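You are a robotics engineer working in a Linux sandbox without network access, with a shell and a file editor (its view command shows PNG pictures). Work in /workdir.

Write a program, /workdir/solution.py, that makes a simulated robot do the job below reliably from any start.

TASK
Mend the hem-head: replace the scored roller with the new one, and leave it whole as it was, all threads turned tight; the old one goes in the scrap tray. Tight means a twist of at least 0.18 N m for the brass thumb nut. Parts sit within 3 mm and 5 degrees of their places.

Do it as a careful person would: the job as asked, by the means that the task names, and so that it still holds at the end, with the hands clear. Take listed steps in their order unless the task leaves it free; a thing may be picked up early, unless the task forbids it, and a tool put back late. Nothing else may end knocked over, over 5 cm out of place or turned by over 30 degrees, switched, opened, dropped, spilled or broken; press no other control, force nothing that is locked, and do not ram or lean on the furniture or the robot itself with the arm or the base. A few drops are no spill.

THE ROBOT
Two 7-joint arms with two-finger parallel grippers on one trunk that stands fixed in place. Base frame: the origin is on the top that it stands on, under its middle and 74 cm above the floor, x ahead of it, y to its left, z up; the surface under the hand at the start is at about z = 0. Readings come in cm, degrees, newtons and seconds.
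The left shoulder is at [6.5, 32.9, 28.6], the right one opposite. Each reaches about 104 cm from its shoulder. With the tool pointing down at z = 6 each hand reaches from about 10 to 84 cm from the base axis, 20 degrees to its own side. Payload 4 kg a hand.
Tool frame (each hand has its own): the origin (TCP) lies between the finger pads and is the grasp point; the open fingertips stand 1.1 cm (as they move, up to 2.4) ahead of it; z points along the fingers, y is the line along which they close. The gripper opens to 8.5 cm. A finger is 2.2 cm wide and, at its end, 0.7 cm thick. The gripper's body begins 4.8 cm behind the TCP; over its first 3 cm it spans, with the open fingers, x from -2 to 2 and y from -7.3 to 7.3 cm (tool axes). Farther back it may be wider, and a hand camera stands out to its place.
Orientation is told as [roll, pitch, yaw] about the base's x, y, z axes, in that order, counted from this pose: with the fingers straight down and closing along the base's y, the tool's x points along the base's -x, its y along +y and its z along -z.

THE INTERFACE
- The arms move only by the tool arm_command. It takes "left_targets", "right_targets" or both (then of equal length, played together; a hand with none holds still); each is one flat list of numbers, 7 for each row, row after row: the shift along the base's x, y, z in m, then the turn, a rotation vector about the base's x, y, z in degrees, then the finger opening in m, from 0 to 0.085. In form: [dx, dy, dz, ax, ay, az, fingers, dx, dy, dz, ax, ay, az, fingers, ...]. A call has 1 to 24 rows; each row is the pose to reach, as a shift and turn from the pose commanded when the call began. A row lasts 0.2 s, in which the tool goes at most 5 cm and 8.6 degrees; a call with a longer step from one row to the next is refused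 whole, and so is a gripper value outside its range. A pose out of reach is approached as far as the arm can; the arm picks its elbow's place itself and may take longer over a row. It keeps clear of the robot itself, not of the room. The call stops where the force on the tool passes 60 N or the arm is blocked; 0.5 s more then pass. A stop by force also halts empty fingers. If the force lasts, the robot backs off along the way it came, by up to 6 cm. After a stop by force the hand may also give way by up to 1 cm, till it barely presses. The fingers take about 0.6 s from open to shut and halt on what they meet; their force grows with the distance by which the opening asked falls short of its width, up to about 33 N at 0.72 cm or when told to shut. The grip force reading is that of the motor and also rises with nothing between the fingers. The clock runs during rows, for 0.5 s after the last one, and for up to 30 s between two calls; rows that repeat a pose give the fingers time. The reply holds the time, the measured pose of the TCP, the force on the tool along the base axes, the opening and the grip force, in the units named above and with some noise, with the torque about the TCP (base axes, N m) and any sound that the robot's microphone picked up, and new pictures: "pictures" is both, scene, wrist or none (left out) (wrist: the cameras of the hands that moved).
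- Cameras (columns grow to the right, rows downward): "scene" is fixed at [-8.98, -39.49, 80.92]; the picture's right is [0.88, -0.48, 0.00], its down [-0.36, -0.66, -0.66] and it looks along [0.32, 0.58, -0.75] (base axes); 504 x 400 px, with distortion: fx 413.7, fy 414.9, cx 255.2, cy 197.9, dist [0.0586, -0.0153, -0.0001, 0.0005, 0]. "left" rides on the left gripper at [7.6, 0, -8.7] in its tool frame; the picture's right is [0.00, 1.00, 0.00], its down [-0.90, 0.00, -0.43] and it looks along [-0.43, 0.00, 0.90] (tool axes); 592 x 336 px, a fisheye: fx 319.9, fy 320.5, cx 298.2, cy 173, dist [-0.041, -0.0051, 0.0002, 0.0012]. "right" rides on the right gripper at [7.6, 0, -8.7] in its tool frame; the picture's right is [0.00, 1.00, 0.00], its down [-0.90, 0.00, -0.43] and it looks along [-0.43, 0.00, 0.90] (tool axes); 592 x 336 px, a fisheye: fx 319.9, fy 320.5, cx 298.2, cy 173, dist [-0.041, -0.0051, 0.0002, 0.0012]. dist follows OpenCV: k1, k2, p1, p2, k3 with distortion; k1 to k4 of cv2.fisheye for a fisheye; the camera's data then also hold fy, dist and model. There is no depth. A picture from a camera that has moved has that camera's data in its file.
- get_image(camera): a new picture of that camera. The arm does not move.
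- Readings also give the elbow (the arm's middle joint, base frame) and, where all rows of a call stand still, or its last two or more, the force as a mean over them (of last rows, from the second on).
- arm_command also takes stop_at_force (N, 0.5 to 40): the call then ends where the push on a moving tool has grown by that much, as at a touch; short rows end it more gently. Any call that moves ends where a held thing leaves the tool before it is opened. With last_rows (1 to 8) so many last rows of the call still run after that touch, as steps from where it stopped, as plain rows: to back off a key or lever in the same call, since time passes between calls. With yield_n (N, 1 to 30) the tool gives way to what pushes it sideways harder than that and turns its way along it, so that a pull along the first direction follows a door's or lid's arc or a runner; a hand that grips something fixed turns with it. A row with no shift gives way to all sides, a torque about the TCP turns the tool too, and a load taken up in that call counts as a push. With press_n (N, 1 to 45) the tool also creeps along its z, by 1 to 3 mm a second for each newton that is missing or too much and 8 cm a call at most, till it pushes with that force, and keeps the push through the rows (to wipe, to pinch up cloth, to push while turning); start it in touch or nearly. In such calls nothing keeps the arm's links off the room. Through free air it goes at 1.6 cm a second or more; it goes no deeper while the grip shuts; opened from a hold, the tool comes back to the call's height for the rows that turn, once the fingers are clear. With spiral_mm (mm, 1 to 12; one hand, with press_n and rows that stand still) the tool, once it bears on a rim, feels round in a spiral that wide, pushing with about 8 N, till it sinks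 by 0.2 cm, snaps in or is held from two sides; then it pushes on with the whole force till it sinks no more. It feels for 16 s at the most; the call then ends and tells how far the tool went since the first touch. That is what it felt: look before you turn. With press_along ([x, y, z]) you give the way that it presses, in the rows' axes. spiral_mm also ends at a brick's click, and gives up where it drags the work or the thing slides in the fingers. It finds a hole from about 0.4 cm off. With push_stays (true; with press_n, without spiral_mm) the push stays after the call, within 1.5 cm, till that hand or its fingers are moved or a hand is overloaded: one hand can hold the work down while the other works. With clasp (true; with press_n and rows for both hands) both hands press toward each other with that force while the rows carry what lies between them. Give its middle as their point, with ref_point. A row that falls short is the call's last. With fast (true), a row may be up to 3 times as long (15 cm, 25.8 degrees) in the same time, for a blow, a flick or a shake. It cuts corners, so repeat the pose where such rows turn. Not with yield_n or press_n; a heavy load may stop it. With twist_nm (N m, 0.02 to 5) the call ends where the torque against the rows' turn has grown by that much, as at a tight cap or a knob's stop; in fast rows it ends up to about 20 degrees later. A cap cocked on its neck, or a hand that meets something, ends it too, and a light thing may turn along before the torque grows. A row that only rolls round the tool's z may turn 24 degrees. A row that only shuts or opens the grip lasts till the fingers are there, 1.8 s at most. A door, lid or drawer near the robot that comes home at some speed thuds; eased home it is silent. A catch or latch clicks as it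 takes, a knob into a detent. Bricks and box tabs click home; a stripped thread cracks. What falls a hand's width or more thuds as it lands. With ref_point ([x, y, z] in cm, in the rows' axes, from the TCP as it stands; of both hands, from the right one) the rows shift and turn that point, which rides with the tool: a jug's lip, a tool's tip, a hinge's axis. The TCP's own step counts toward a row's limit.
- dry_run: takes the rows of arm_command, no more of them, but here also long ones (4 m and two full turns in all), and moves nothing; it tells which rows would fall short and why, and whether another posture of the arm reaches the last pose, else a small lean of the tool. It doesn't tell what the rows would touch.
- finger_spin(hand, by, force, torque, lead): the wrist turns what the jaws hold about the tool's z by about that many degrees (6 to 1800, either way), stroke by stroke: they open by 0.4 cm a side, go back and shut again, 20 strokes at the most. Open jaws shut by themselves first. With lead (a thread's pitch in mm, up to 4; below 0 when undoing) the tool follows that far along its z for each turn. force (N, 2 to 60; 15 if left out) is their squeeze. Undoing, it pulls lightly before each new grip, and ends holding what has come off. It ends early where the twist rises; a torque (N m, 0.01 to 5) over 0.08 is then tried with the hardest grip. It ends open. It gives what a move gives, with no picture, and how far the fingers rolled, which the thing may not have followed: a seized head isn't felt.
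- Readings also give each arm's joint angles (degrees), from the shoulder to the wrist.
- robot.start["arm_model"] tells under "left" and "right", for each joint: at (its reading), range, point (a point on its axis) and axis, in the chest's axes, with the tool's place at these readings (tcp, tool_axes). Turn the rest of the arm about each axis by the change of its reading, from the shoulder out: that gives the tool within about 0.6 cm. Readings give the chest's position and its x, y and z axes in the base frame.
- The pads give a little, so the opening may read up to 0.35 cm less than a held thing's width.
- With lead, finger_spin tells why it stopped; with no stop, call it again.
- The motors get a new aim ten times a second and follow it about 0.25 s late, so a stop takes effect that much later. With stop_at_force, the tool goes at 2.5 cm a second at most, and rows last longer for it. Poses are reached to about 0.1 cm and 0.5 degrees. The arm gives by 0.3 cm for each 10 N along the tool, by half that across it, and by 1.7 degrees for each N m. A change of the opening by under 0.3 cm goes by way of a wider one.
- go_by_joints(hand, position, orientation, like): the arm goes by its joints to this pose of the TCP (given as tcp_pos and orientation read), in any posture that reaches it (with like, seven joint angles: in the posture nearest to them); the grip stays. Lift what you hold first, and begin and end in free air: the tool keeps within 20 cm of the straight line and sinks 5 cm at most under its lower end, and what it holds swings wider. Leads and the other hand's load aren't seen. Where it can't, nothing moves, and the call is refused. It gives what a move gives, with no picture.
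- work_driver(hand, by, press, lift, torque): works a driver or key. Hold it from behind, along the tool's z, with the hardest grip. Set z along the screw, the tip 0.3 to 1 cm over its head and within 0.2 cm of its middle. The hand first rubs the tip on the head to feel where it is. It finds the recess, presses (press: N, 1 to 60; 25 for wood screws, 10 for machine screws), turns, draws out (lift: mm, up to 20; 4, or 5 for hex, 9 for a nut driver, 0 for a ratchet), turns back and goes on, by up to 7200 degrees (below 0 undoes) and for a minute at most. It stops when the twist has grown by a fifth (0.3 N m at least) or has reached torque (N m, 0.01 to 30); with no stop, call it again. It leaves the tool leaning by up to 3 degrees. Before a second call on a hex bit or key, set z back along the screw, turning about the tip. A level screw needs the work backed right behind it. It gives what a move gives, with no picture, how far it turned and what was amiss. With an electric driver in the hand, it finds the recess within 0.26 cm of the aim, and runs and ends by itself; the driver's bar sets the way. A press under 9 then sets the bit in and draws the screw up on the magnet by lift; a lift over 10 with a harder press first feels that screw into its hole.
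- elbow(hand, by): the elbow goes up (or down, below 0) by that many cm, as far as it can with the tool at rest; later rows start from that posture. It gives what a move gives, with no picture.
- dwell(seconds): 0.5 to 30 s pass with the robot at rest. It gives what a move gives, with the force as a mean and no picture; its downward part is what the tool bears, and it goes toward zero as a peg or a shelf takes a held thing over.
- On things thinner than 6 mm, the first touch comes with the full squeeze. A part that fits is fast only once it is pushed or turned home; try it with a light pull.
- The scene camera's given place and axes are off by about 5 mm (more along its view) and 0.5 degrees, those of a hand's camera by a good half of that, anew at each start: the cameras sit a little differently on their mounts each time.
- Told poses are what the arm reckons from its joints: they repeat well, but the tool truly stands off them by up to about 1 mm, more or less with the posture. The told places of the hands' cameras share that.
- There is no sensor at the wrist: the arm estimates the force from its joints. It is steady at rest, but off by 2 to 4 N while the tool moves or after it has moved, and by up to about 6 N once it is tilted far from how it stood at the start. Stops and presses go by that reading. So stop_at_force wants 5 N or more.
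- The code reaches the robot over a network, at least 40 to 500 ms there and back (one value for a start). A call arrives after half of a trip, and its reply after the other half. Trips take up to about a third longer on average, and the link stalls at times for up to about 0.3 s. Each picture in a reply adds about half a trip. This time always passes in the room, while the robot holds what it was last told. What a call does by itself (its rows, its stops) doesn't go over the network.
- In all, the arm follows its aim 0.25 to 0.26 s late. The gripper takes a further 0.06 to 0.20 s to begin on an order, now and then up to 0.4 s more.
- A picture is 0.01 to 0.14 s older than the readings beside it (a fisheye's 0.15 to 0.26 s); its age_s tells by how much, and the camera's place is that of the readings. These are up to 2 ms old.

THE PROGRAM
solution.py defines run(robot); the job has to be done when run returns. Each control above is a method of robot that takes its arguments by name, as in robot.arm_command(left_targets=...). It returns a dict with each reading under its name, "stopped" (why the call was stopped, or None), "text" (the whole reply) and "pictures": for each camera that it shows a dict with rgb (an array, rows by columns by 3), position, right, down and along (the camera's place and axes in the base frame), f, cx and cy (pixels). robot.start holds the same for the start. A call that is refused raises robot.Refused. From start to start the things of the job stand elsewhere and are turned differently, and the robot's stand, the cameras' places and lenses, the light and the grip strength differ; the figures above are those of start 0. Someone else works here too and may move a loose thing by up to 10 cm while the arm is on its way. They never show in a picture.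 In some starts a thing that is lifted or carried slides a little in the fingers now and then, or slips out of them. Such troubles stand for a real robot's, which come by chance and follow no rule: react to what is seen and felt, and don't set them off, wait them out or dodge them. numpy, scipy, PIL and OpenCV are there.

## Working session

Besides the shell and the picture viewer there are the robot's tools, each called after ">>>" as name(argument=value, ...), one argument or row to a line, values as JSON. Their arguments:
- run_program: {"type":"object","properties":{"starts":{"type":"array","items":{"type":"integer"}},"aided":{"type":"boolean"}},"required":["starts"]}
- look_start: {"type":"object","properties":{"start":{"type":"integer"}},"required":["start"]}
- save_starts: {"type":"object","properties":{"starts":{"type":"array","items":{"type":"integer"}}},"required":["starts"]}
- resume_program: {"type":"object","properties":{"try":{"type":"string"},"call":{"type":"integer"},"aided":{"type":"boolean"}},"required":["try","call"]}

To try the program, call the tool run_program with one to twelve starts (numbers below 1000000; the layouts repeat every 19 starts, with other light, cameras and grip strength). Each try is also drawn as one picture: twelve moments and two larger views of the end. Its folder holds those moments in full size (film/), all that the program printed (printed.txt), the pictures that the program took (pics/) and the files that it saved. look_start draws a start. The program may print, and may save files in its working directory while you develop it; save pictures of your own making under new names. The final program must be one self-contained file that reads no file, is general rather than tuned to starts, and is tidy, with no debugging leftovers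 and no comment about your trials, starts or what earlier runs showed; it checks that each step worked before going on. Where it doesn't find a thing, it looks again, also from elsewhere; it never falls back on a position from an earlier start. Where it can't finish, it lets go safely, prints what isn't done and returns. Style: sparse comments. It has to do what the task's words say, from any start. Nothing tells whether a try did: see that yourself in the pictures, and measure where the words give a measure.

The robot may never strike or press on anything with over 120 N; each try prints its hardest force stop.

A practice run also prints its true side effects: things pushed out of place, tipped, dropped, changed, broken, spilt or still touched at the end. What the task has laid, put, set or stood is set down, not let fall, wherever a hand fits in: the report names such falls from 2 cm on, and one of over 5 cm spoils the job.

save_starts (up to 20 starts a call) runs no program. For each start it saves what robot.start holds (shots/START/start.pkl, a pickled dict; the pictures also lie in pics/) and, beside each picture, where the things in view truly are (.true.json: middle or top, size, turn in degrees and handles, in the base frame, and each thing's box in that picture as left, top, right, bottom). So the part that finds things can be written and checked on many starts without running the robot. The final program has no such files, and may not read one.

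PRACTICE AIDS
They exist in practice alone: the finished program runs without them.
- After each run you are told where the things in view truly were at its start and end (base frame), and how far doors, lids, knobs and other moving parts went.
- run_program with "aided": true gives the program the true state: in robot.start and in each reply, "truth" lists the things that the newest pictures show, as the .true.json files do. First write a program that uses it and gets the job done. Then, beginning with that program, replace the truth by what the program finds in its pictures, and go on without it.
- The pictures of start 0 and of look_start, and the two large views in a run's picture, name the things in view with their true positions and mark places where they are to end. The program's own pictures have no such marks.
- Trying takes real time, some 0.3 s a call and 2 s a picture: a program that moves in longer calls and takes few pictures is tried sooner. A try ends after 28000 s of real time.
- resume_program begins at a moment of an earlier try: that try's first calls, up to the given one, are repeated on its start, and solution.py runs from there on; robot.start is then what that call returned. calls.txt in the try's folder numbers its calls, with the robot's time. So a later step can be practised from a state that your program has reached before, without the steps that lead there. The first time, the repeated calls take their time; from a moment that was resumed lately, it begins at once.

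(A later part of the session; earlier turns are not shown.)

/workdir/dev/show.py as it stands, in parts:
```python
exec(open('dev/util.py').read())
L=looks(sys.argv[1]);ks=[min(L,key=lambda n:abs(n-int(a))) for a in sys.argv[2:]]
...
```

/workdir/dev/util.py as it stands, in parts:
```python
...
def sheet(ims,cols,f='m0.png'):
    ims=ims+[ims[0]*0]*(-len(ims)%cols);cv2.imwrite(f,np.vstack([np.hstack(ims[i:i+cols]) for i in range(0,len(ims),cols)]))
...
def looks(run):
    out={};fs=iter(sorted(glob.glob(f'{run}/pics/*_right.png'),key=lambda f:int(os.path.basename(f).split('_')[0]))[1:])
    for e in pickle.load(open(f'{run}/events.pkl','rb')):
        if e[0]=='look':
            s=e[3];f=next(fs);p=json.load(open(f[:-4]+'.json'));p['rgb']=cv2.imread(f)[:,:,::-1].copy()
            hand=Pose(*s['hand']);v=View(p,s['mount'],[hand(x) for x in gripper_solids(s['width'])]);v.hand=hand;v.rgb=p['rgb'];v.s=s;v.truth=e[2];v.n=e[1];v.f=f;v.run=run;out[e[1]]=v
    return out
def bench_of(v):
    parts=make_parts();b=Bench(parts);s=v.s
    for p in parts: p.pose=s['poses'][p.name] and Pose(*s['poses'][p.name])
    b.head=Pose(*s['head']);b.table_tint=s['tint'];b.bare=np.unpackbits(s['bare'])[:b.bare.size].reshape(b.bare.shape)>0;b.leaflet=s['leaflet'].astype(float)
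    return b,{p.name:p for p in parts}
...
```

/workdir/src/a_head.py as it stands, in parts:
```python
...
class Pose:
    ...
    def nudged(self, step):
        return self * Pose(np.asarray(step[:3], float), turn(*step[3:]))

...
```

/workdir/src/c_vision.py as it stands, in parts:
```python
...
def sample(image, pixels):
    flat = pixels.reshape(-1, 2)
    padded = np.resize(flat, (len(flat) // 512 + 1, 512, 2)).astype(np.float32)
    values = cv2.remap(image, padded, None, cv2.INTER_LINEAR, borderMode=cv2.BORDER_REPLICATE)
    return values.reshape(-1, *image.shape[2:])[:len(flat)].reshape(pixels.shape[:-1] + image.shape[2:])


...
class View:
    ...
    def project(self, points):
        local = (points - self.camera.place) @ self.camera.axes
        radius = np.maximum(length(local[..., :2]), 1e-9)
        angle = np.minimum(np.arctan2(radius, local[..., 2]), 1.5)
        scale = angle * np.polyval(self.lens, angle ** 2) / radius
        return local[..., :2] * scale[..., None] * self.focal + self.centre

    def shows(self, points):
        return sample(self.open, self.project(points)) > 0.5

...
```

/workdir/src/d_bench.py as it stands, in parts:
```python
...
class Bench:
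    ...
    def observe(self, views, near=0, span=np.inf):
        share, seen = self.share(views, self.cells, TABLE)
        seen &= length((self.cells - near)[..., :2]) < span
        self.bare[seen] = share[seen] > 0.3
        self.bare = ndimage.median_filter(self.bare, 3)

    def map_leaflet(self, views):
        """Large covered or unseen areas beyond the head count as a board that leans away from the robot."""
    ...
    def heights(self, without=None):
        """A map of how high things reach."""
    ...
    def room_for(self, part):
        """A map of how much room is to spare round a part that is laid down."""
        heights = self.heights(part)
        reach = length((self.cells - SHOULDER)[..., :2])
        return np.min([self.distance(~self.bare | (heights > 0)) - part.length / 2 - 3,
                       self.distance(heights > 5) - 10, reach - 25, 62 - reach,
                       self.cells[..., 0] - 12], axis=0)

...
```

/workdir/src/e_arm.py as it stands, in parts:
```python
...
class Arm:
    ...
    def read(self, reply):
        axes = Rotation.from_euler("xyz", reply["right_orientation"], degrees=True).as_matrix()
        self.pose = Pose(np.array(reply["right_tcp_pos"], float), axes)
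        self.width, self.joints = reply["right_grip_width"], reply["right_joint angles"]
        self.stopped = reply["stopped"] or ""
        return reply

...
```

```bash
cd /workdir && MAX=16 python3 dev/rep.py 'runs/016*' | cut -c1-200 | head -80; cat > dev/calls.sh <<'E'
#!/bin/bash
# calls.sh run from to
awk -v a=$2 -v b=$3 '($1=="." && $2+0>=a && $2+0<=b) || ($2=="dry" && $3+0>=a && $3+0<=b) || ($1=="!" && $2+0>=a && $2+0<=b)' $1/log.txt | grep -v dwell | sed -E "s/ +/ /g; s/'//g; s/, /,/g" | cut -c1-${W:-190}
E
chmod +x dev/calls.sh
```

```text
## runs/016_start0
  DROP bridge [ 38 | == DROP bridge [ 38. -14. 6.73 92.55 0. -90. ] call 162 t 0
  search bridge | fallen 179 bridge 0.0 [18.95 9.59 10.6 ] T 0 err [-19.05 21.39 5.4 ] true [38.0, -11.8, 5.2] tilt 90 yaw 90.0
  search bridge | find 198 bridge 0.64 [ 40.18 -15.28 0. ] [ 0. 0. 123.8] err [ 2.18 -3.48 -4.6 ] true [38.0, -11.8, 5.2] tilt 90 yaw 90.0
  search bridge | find 198 bridge 0.33 [ 39.5 -14.65 0. ] [ 0. 0. 115.9] err [ 1.5 -2.85 -4.6 ] true [38.0, -11.8, 5.2] tilt 90 yaw 90.0
  search bridge | find 198 bridge 0.09 [32.71 -9.99 0. ] [ 0. 0. 151.5] err [-5.29 1.81 -4.6 ] true [38.0, -11.8, 5.2] tilt 90 yaw 90.0
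  search bridge | find 198 bridge 0.52 [ 38.73 -16.6 0. ] [ 0. 0. 98.1] err [ 0.73 -4.8 -4.6 ] true [38.0, -11.8, 5.2] tilt 90 yaw 90.0
  search bridge | find 198 bridge 0.76 [-11.21 -45.66 0. ] [ 0. 0. 13.9] err [-49.21 -33.86 -4.6 ] true [38.0, -11.8, 5.2] tilt 90 yaw 90.0
  search bridge | find 198 bridge 0.79 [ 38.28 -16.62 0. ] [ 0. 0. 94.3] err [ 0.28 -4.82 -4.6 ] true [38.0, -11.8, 5.2] tilt 90 yaw 90.0
  search bridge | fallen 210 bridge 0.0 [18.95 9.59 10.6 ] T 0 err [-19.05 21.39 5.4 ] true [38.0, -11.8, 5.2] tilt 90 yaw 90.0
  search bridge | fallen 225 bridge 0.0 [18.95 9.59 10.6 ] T 0 err [-19.05 21.39 5.4 ] true [38.0, -11.8, 5.2] tilt 90 yaw 90.0
  search bridge | fallen 245 bridge 0.0 [18.95 9.59 10.6 ] T 0 err [-19.05 21.39 5.4 ] true [38.0, -11.8, 5.2] tilt 90 yaw 90.0
  search bridge | find 266 bridge 0.74 [ 40.2 -15.32 0. ] [ 0. 0. 123.8] err [ 2.2 -3.52 -4.6 ] true [38.0, -11.8, 5.2] tilt 90 yaw 90.0
  search bridge | find 266 bridge 0.32 [ 39.92 -15.46 0. ] [ 0. 0. 116.] err [ 1.92 -3.66 -4.6 ] true [38.0, -11.8, 5.2] tilt 90 yaw 90.0
  search bridge | find 266 bridge 0.08 [ 32.68 -10.09 0. ] [ 0. 0. 153.2] err [-5.32 1.71 -4.6 ] true [38.0, -11.8, 5.2] tilt 90 yaw 90.0
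  search bridge | find 266 bridge 0.52 [ 38.73 -16.62 0. ] [ 0. 0. 98.3] err [ 0.73 -4.82 -4.6 ] true [38.0, -11.8, 5.2] tilt 90 yaw 90.0
  search bridge | find 266 bridge 0.75 [-11.23 -45.71 0. ] [ 0. 0. 13.9] err [-49.23 -33.91 -4.6 ] true [38.0, -11.8, 5.2] tilt 90 yaw 90.0
## runs/016_start2
  search shaft nut | fallen 156 shaft nut 0.73 [ 35.68 -18.62 1.3 ] T 47 err [ 0.08 -0.02 0.1 ] true [35.6, -18.6, 1.2] tilt 46 yaw -10.0
  lay_aside shaft  | choose [ 35.75 -19.39 2.82 39.73 4.62 -83.36] [8.54]
  lay_aside shaft  | confirm 174 0.75 [ 35.55 -18.04 0.62] [ 39.5 26. -21.6] err [ 0.02 -0.09 0.05] true [35.6, -18.6, 1.2] tilt 46 yaw -10.0
  lay_aside shaft  | choose [ 16.48 -4.1 2.51 -3.88 4.62 -140. ] [2.5]
  lay_aside shaft  | regard 182 0.8 [ 0.45 -0.01 -2.77] [0. 3.8 0. ] err [ 0.03 -0.07 -0.12] true [15.9, -4.5, 6.8] tilt 0 yaw -72.0
  DROP bridge [ 38 | == DROP bridge [ 38. -14. 7.58 82.27 0. -90. ] call 198 t 0
  search bridge | fallen 216 bridge 0.94 [38.07 -7.34 0.6 ] T 0 err [ 0.07 -0.04 0. ] true [38.0, -7.3, 0.6] tilt 0 yaw -90.0
  lay_aside bridge | choose [ 38.06 -7.97 2.81 30. -0.14 -90.26] [2.55]
  lay_aside bridge | choose [ 38.05 -8.05 2.81 30. -0.21 -90.4 ] [3.04]
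  lay_aside bridge | choose [ 35.78 -27.09 2.81 27.1 12.64 -65. ] [8.]
  DROP bevelled ro | == DROP bevelled roller [ 38. -14. 7.24 88.61 0. -90. ] call 261 t 0
  search bevelled  | fallen 279 bevelled roller 0.81 [ 37.83 -15.79 0.9 ] T 180 err [0.13 0.01 0. ] true [37.7, -15.8, 0.9] tilt 180 yaw 27.0
  lay_aside bevell | choose [ 37.99 -15.49 2.49 -17.41 9.85 -119.5 ] [2.69]
  lay_aside bevell | confirm 296 0.73 [ 37.79 -15.85 1.8 ] [180. 0. 135.5] err [ 0.09 -0.05 0. ] true [37.7, -15.8, 0.9] tilt 180 yaw 27.0
  lay_aside bevell | choose [ 27.36 -16.12 2.88 72.72 -6.36 -95. ] [4.]
  lay_aside bevell | ! 300 right hand out of reach, approached as far as the arm can: row 5 (row 5: joint 4 at its end (1 is at the shoulder); short by 2.2 cm and 0.0 degrees)
## runs/016_start4
  lay_aside post n | ! 29 right hand out of reach, approached as far as the arm can: row 11 (row 11: the arm would meet the other arm; short by 0.2 cm and 3.0 degrees)
  lay_aside post n | ! 32 right hand out of reach, approached as far as the arm can: row 2 (row 2: the arm would meet the other arm; short by 0.2 cm and 3.0 degrees)
  recover | ! 100 right hand out of reach, approached as far as the arm can: row 4 (row 4: the arm would meet the other arm; short by 0.4 cm and 0.0 degrees)
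  recover | ! 118 right hand out of reach, approached as far as the arm can: row 1 (row 1: the arm would meet the other arm; short by 0.4 cm and 0.0 degrees)
  recover | ! 136 right hand out of reach, approached as far as the arm can: row 1 (row 1: the arm would meet the other arm; short by 0.4 cm and 0.0 degrees)
  recover | ! 154 right hand out of reach, approached as far as the arm can: row 1 (row 1: the arm would meet the other arm; short by 0.4 cm and 0.0 degrees)
  recover | ! 189 right hand out of reach, approached as far as the arm can: row 1 (row 1: the arm would meet the other arm; short by 0.4 cm and 0.0 degrees)
  recover | ! 207 right hand out of reach, approached as far as the arm can: row 1 (row 1: the arm would meet the other arm; short by 0.4 cm and 0.0 degrees)
  recover | ! 225 right hand out of reach, approached as far as the arm can: row 1 (row 1: the arm would meet the other arm; short by 0.4 cm and 0.0 degrees)
  recover | ! 243 right hand out of reach, approached as far as the arm can: row 1 (row 1: the arm would meet the other arm; short by 0.4 cm and 0.0 degrees)
  recover | ! 261 right hand out of reach, approached as far as the arm can: row 1 (row 1: the arm would meet the other arm; short by 0.4 cm and 0.0 degrees)
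  recover | ! 279 right hand out of reach, approached as far as the arm can: row 1 (row 1: the arm would meet the other arm; short by 0.4 cm and 0.0 degrees)
## runs/016_start6
  DROP post nut [  | == DROP post nut [ 38. -14. 7.3 95.43 0. -90. ] call 79 t 0
  search post nut | fallen 93 post nut 0.0 [18.97 23.16 12.1 ] T 0 err [-0.03 7.16 -0. ] true [19.0, 16.0, 12.1] tilt 0 yaw -90.0
  search post nut | ! 107 right hand out of reach, approached as far as the arm can: row 7 (row 7: joint 6, 7 at its end (1 is at the shoulder); short by 0.7 cm and 0.0 degrees)
  recover | ! 109 right hand out of reach, approached as far as the arm can: row 3 (row 3: joint 6, 7 at its end (1 is at the shoulder); short by 0.6 cm and 0.0 degrees)
  search post nut | ! 126 right hand out of reach, approached as far as the arm can: row 7 (row 7: joint 6, 7 at its end (1 is at the shoulder); short by 0.8 cm and 0.0 degrees)
  recover | ! 128 right hand out of reach, approached as far as the arm can: row 3 (row 3: joint 6, 7 at its end (1 is at the shoulder); short by 0.6 cm and 0.0 degrees)
  search post nut | ! 145 right hand out of reach, approached as far as the arm can: row 7 (row 7: joint 6, 7 at its end (1 is at the shoulder); short by 1.1 cm and 0.0 degrees)
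  recover | ! 147 right hand out of reach, approached as far as the arm can: row 3 (row 3: joint 6, 7 at its end (1 is at the shoulder); short by 0.6 cm and 0.0 degrees)
  search post nut | ! 164 right hand out of reach, approached as far as the arm can: row 7 (row 7: joint 6, 7 at its end (1 is at the shoulder); short by 1.5 cm and 0.0 degrees)
  recover | ! 166 right hand out of reach, approached as far as the arm can: row 3 (row 3: joint 6, 7 at its end (1 is at the shoulder); short by 0.7 cm and 0.0 degrees)
  search post nut | ! 183 right hand out of reach, approached as far as the arm can: row 7 (row 7: joint 6, 7 at its end (1 is at the shoulder); short by 2.0 cm and 0.0 degrees)
  recover | ! 185 right hand out of reach, approached as far as the arm can: row 3 (row 3: joint 6, 7 at its end (1 is at the shoulder); short by 0.7 cm and 0.0 degrees)
  search post nut | ! 202 right hand out of reach, approached as far as the arm can: row 7 (row 7: joint 6, 7 at its end (1 is at the shoulder); short by 2.0 cm and 0.0 degrees)
```

```bash
cd /workdir && dev/calls.sh runs/016_start4 1 3; dev/calls.sh runs/016_start4 25 36;  dev/calls.sh runs/016_start4 70 76; echo; dev/calls.sh runs/013_start4 26 32; echo; dev/calls.sh runs/016_start6 90 109; echo; W=150 dev/calls.sh runs/016_start2 297 304;  MAX=60 python3 dev/rep.py 'runs/016_start2' | cut -c1-160 | sed -n '22,48p'
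```

```text
 . 1 arm_c 2.8 [37.43,3.86,28.48] [0.0,0.0,0.0] F [1.4,-0.9,1.0] -0.03 w 8.52 0.0 j [49,25,0,78,0,77,130] 
 . 2 arm_c 4.6 [27.94,10.0,32.95] [-0.2,-0.2,-10.1] F [1.2,1.3,0.5] -0.01 w 8.52 0.1 j [62,24,-2,72,1,84,106] 
 . 26 arm_c 39.2 [19.19,28.66,16.98] [0.1,0.0,-62.1] F [0.8,-0.7,1.6] 0.03 w 8.52 0.2 j [75,51,-8,53,6,76,37] 
 . 29 arm_c 47.2 [19.04,33.02,16.62] [-0.1,-0.1,-136.6] F [-0.4,0.9,1.5] 0.04 w 4.52 0.0 j [75,60,-13,36,11,85,-39] 
 ! 29 right hand out of reach,approached as far as the arm can: row 11 (row 11: the arm would meet the other arm; short by 0.2 cm and 3.0 degrees)
 . 30 arm_c 48.3 [19.01,33.0,16.68] [-0.1,-0.1,-136.5] F [1.9,0.5,0.6] 0.0 w 6.0 0.0 j [75,59,-13,36,11,85,-39] 
 . 31 arm_c {stop_at_force: 15} 50.5 [18.94,33.04,19.71] [-0.1,-0.1,-136.5] F [-1.4,0.9,0.7] -0.16 w 6.0 0.1 j [75,59,-15,31,13,90,-39] 
 . 32 arm_c 51.6 [19.0,33.04,16.69] [-0.1,-0.1,-137.0] F [1.7,0.3,0.6] 0.06 w 4.52 0.1 j [75,60,-15,36,13,86,-40] 
 ! 32 right hand out of reach,approached as far as the arm can: row 2 (row 2: the arm would meet the other arm; short by 0.2 cm and 3.0 degrees)
 . 33 arm_c 52.8 [18.99,33.05,16.68] [-0.1,-0.1,-137.0] F [0.9,-0.3,2.1] 0.05 w 6.0 0.1 j [75,60,-15,36,13,86,-40] 
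 . 34 arm_c {stop_at_force: 15} 55.3 [19.05,33.02,19.72] [-0.1,0.0,-137.0] F [1.4,0.5,0.0] -0.17 w 6.0 0.2 j [74,60,-22,31,19,91,-42] 
 . 35 arm_c 56.7 [18.99,33.09,16.66] [0.0,-0.1,-137.9] F [-0.5,-0.4,1.3] -0.13 w 4.52 0.1 j [73,61,-22,35,19,86,-44] 
 . 36 arm_c {stop_at_force: 8} 58.9 [18.98,33.19,13.92] [0.0,-0.2,-140.0] F [2.5,0.2,1.6] 0.14 w 4.52 0.0 j [73,62,-21,38,19,83,-46] 
 . 70 arm_c 159.1 [19.02,33.17,14.48] [-0.2,0.0,159.8] F [2.0,-0.6,0.8] 0.03 w 3.93 0.1 j [92,64,50,40,-44,88,-83] 
 . 71 arm_c 162.3 [18.99,33.26,14.54] [0.2,0.2,-80.4] F [1.5,2.7,1.1] -0.21 w 2.87 28.9 j [71,62,-30,38,26,84,11] 
 . 72 arm_c 165.3 [18.96,33.13,14.57] [-0.2,-0.1,159.7] F [2.0,-1.1,1.5] -0.14 w 3.93 0.1 j [93,64,52,40,-45,88,-83] 
 . 73 arm_c 168.6 [18.99,33.21,14.58] [0.2,0.3,-80.1] F [1.0,4.1,0.9] 0.19 w 2.87 28.9 j [71,62,-27,38,24,83,12] 
 . 74 arm_c 171.7 [19.02,33.13,14.56] [-0.1,0.0,159.9] F [0.0,0.0,1.9] -0.08 w 3.93 0.1 j [93,64,54,40,-46,89,-82] 
 . 75 arm_c 174.8 [18.98,33.27,14.67] [0.0,0.2,-80.0] F [-0.1,3.6,1.6] 0.01 w 2.87 28.4 j [72,62,-26,38,23,84,13] 
 . 76 arm_c {stop_at_force: 6} 176.8 [18.97,33.27,14.67] [0.1,0.1,-79.9] F [1.4,0.8,2.1] -0.02 w 2.87 28.3 j [72,62,-26,37,23,84,13] STOP

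 . 26 arm_c 38.2 [19.21,28.66,17.02] [0.2,0.0,-62.0] F [2.0,1.6,3.7] 0.14 w 8.52 0.0 j [75,51,-7,53,6,76,37] 
 . 29 arm_c 47.0 [18.92,33.15,16.7] [0.0,-0.2,-140.1] F [0.6,0.4,1.1] 0.02 w 4.52 0.1 j [72,61,-26,34,22,87,-47] 
 . 30 arm_c {stop_at_force: 8} 49.1 [19.01,33.16,13.84] [0.0,-0.1,-140.1] F [1.2,0.8,0.4] -0.13 w 4.52 0.0 j [71,62,-28,38,24,83,-48] 

 . 90 arm_c 175.2 [37.99,-13.98,29.6] [0.0,0.0,-159.9] F [1.1,0.0,-0.6] 0.18 w 8.48 0.0 j [79,14,61,99,167,-74,-175] 
 . 91 elbow {by: 20} 176.1 [37.99,-13.98,29.61] [0.0,0.0,-159.9] F [1.3,0.7,-0.4] 0.18 w 8.48 0.0 j [79,14,61,99,167,-74,-175] 
 . dry 94 right hand would fall short: row 5,6,7,8,9 (row 5: joint 6,7 at its end (1 is at the shoulder); short by 0.2 cm and 5.0 degrees; another posture of the arm reaches the last pose)
 . 95 arm_c 182.4 [28.0,9.97,29.54] [-0.2,0.0,-10.0] F [1.3,-1.0,1.6] 0.12 w 8.48 0.1 j [84,26,34,78,166,-80,-60] 
 . 96 elbow {by: 20} 183.7 [28.0,9.95,29.57] [-0.1,0.0,-10.0] F [-0.6,0.4,1.3] 0.15 w 8.48 0.0 j [74,25,18,78,172,-79,-66] 
 . 99 arm_c 188.1 [32.02,-4.05,29.57] [-0.1,-0.2,-90.0] F [0.2,-0.3,0.3] 0.15 w 8.48 0.0 j [81,14,42,96,170,-74,-127] 
 . 100 elbow {by: 20} 189.0 [32.02,-4.05,29.56] [0.0,-0.2,-90.0] F [0.3,0.1,0.8] 0.16 w 8.48 0.0 j [81,14,42,96,170,-74,-127] 
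 . 103 arm_c 193.6 [36.02,-12.05,29.57] [-0.1,0.2,179.9] F [1.9,1.0,0.7] 0.24 w 8.48 0.1 j [96,32,96,100,148,-84,-175] 
 . 104 elbow {by: 20} 194.5 [36.0,-12.02,29.57] [-0.1,0.2,180.0] F [1.3,1.1,0.7] 0.23 w 8.48 0.0 j [96,32,96,100,148,-84,-175] 
 . 107 arm_c 197.8 [29.62,2.98,29.58] [0.0,0.3,-180.0] F [2.1,0.5,-0.6] 0.23 w 8.48 0.0 j [99,64,121,89,119,-117,-176] 
 ! 107 right hand out of reach,approached as far as the arm can: row 7 (row 7: joint 6,7 at its end (1 is at the shoulder); short by 0.7 cm and 0.0 degrees)
 . 108 arm_c 198.6 [29.6,3.0,29.55] [-0.1,0.2,180.0] F [1.6,-0.1,1.0] 0.18 w 8.48 0.1 j [99,64,120,89,119,-117,-176] 
 . 109 arm_c {stop_at_force: 15} 199.8 [29.69,2.81,30.41] [-0.1,0.2,-179.5] F [0.0,-0.4,1.4] 0.01 w 8.48 0.0 j [99,63,121,88,120,-118,-175] 
 ! 109 right hand out of reach,approached as far as the arm can: row 3 (row 3: joint 6,7 at its end (1 is at the shoulder); short by 0.6 cm and 0.0 degrees)

 . 297 arm_c 521.3 [38.01,-15.51,2.51] [-0.1,-20.2,-119.4] F [-2.3,-1.7,-0.3] 0.05 w 4.96 35.8 j [36,45,0,104,11,50,17] 
 . dry 298 every row is in reach
 . 299 arm_c 526.5 [28.71,-16.09,29.12] [-7.3,61.2,-102.5] F [-0.8,-0.6,-1.5] -0.07 w 4.92 33.8 j [-80,19,-64,137,-51,61,133] 
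 . 300 arm_c 531.6 [27.54,-16.27,24.15] [-0.7,72.7,-95.5] F [-1.7,-2.0,-0.6] 0.0 w 4.92 34.6 j [-81,79,-92,145,20,23,68] 
 ! 300 right hand out of reach,approached as far as the arm can: row 5 (row 5: joint 4 at its end (1 is at the shoulder); short by 2.2 cm and 0.0 degr
 . 301 arm_c {stop_at_force: 15} 533.5 [27.35,-19.12,24.99] [-0.6,72.8,-95.5] F [-0.2,-1.7,-1.7] 0.11 w 4.92 34.7 j [-87,81,-95,142,18,32,68] 
 . dry 302 every row is in reach
 . 303 arm_c 536.9 [27.55,-16.19,8.93] [-1.1,72.9,-95.4] F [0.1,-2.7,-1.1] 0.22 w 4.92 34.5 j [-84,112,-73,141,69,36,50] 
 . 304 elbow {by: 20} 541.7 [27.53,-16.21,8.9] [-1.0,72.9,-95.3] F [-0.9,-2.4,-1.5] 0.12 w 4.92 33.8 j [-70,84,-46,142,-30,15,156] 
  lay_aside bevell | choose [ 27.36 -16.12 2.88 72.72 -6.36 -95. ] [4.]
  lay_aside bevell | ! 321 right hand out of reach, approached as far as the arm can: row 9 (row 9: joint 4 at its end (1 is at the shoulder); short by 4.2 cm a
  lay_aside bevell | choose [ 27.36 -16.12 2.88 72.72 -6.36 -95. ] [4.]
  lay_aside bevell | ! 324 right hand out of reach, approached as far as the arm can: row 5 (row 5: joint 4 at its end (1 is at the shoulder); short by 1.1 cm a
  lay_aside bevell | choose [ 27.36 -16.12 2.88 72.72 -6.36 -95. ] [4.]
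  search bevelled  | fallen 349 bevelled roller 0.75 [ 27.79 -11.45 0.9 ] T 180 err [ 0.09 -0.05 -0. ] true [27.7, -11.4, 0.9] tilt 180 yaw 57.0
  scrap scored rol | ! 389 the right forearm leant on something, up to 41 N | hardest press of base, trunk or arm so far: 32 N | stops so far: 1 | stopped in ro
  recover | ! 390 the right forearm leant on something, up to 38 N | hardest press of base, trunk or arm so far: 32 N | stops so far: 2 | stopped in row 3 (righ
  recover | ! 408 the right forearm leant on something, up to 50 N | hardest press of base, trunk or arm so far: 40 N | stops so far: 3 | stopped in row 6 (righ
  recover | ! 426 the right forearm leant on something, up to 30 N | hardest press of base, trunk or arm so far: 40 N | stops so far: 4 | stopped in row 6 (righ
  recover | ! 444 the right forearm leant on something, up to 56 N | hardest press of base, trunk or arm so far: 51 N | stops so far: 5 | stopped in row 6 (righ
  recover | ! 462 the right forearm leant on something, up to 44 N | hardest press of base, trunk or arm so far: 51 N | stops so far: 6 | stopped in row 6 (righ
  recover | ! 480 the right forearm leant on something, up to 30 N | hardest press of base, trunk or arm so far: 51 N | stops so far: 7 | stopped in row 5 (righ
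  lay_aside scored | ! 499 hardest press of base, trunk or arm so far: 51 N | stops so far: 7
  lay_aside scored | ! 500 hardest press of base, trunk or arm so far: 51 N | stops so far: 7
  lay_aside scored | ! 501 hardest press of base, trunk or arm so far: 51 N | stops so far: 7
  lay_aside scored | ! 503 hardest press of base, trunk or arm so far: 51 N | stops so far: 7
  lay_aside scored | ! 505 hardest press of base, trunk or arm so far: 51 N | stops so far: 7
  lay_aside scored | ! 506 hardest press of base, trunk or arm so far: 51 N | stops so far: 7
  lay_aside scored | ! 507 hardest press of base, trunk or arm so far: 51 N | stops so far: 7
  lay_aside scored | ! 508 hardest press of base, trunk or arm so far: 51 N | stops so far: 7
  lay_aside scored | ! 509 hardest press of base, trunk or arm so far: 51 N | stops so far: 7
  lay_aside scored | ! 510 hardest press of base, trunk or arm so far: 51 N | stops so far: 7
  lay_aside scored | ! 512 hardest press of base, trunk or arm so far: 51 N | stops so far: 7
```

```bash
cd /workdir && ls runs/016_start4 runs/016_start4/film | head -30; grep -m3 -n "left" runs/016_start4/calls.txt | cut -c1-200; python3 - <<'E'
import cv2,glob,numpy as np
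ims=[]
for r in ['016_start4','014_start11','014_start8','014_start16','014_start13','013_start5']:
    f=sorted(glob.glob(f'runs/{r}/film/*'));print(f[-3:],cv2.imread(f[-1]).shape) if r=='016_start4' else 0
    ims.append(cv2.resize(cv2.imread(f[5]),(480,360)))
cv2.imwrite('m0.png',np.vstack([np.hstack(ims[:3]),np.hstack(ims[3:])]))
E
```

```text
runs/016_start4:
calls.txt
events.pkl
film
film.png
log.txt
pics
printed.txt
solution.py

runs/016_start4/film:
00_0s.png
01_20s.png
02_37s.png
03_59s.png
04_77s.png
05_96s.png
06_109s.png
07_131s.png
08_159s.png
09_188s.png
10_220s.png
11_251s.png
['runs/016_start4/film/09_188s.png', 'runs/016_start4/film/10_220s.png', 'runs/016_start4/film/11_251s.png'] (400, 640, 3)
```

View /workdir/m0.png

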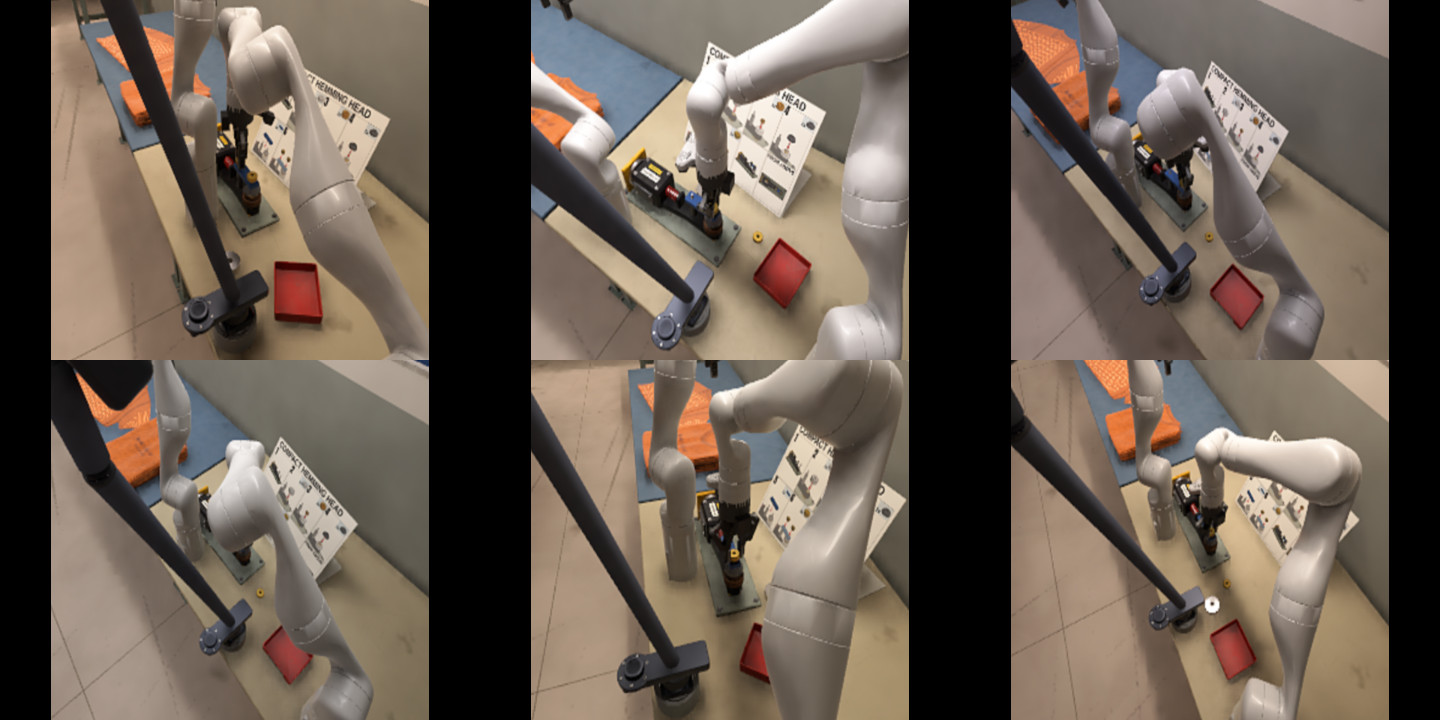

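```bash
cd /workdir && cat > dev/t3.py <<'E'
exec(open('dev/util.py').read())
ims=[]
for r in sys.argv[1:]:
    L=looks(r);ks=list(L);vs=[L[k] for k in ks[:4]];v=L[ks[10]];b,P=bench_of(v)
    for w in vs: w.camera=w.told.nudged(v.s['mount'])
    if os.environ.get('RE'): b.bare[:]=0;b.observe(vs);b.map_leaflet(vs)
    acc=sum(sample(w.image,w.project(b.cells))*w.shows(b.cells)[...,None] for w in vs)/np.maximum(sum(w.shows(b.cells)*1 for w in vs),1)[...,None]
    h=b.heights();m=cv2.applyColorMap((np.sqrt(h/27)*255).astype(np.uint8),cv2.COLORMAP_JET)
    room=b.room_for(P['bevelled roller']);m[room>0]=(np.clip(room[room>0]*15+100,0,255))[:,None]
    i=np.vstack([acc[::-1,::-1,::-1].clip(0,255).astype(np.uint8),m[::-1,::-1]]).copy();cv2.putText(i,r[5:],(3,12),0,.4,(0,255,0));ims.append(i)
sheet(ims,6)
E
python3 dev/t3.py runs/016* runs/015* runs/014* runs/013_start{5,7} 2>&1 | tail -3
```

```text
    L=looks(r);ks=list(L);vs=[L[k] for k in ks[:4]];v=L[ks[10]];b,P=bench_of(v)
                                                        ~~^^^^
IndexError: list index out of range
```

View /workdir/m0.png

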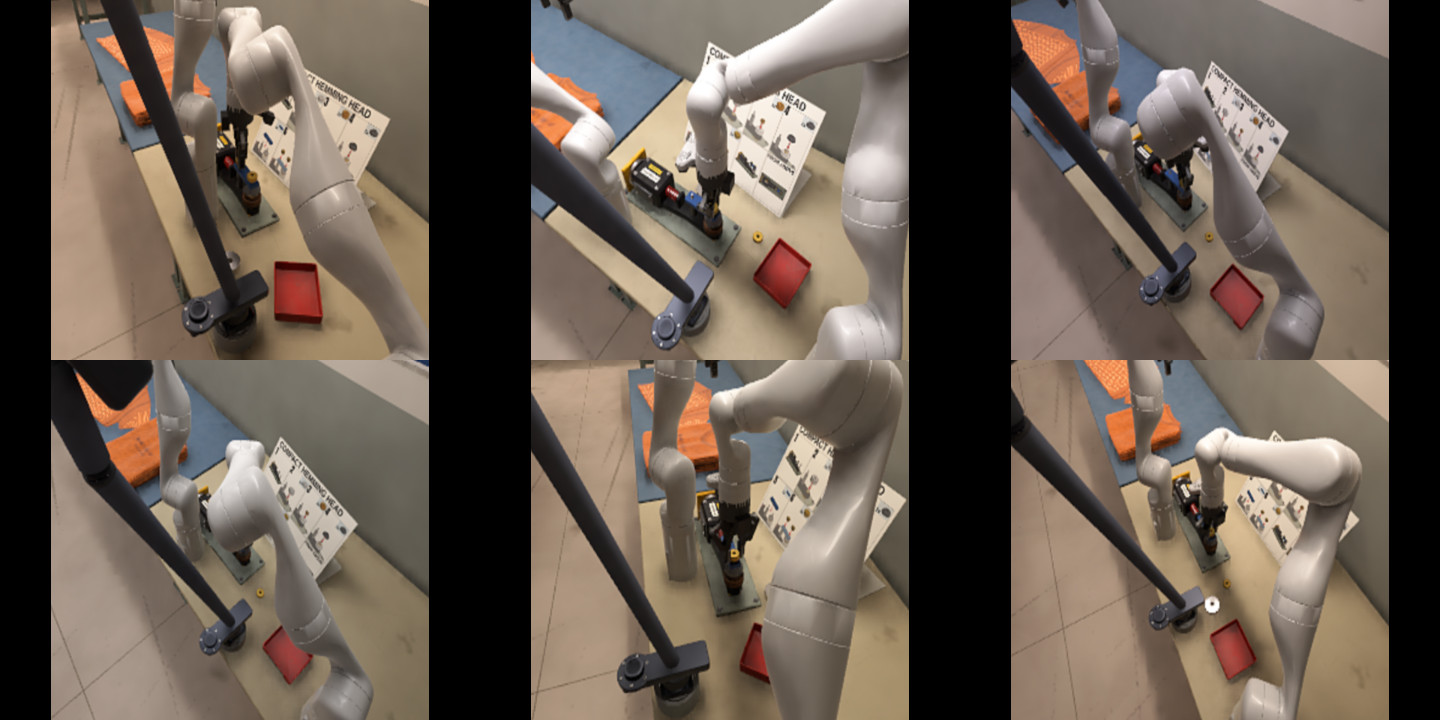

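```bash
cd /workdir && sed -i 's/ks\[10\]/ks[9]/' dev/t3.py; python3 dev/t3.py runs/016* runs/015* runs/014* runs/013_start5 2>&1 | tail -3
```

```text
(no output)
```

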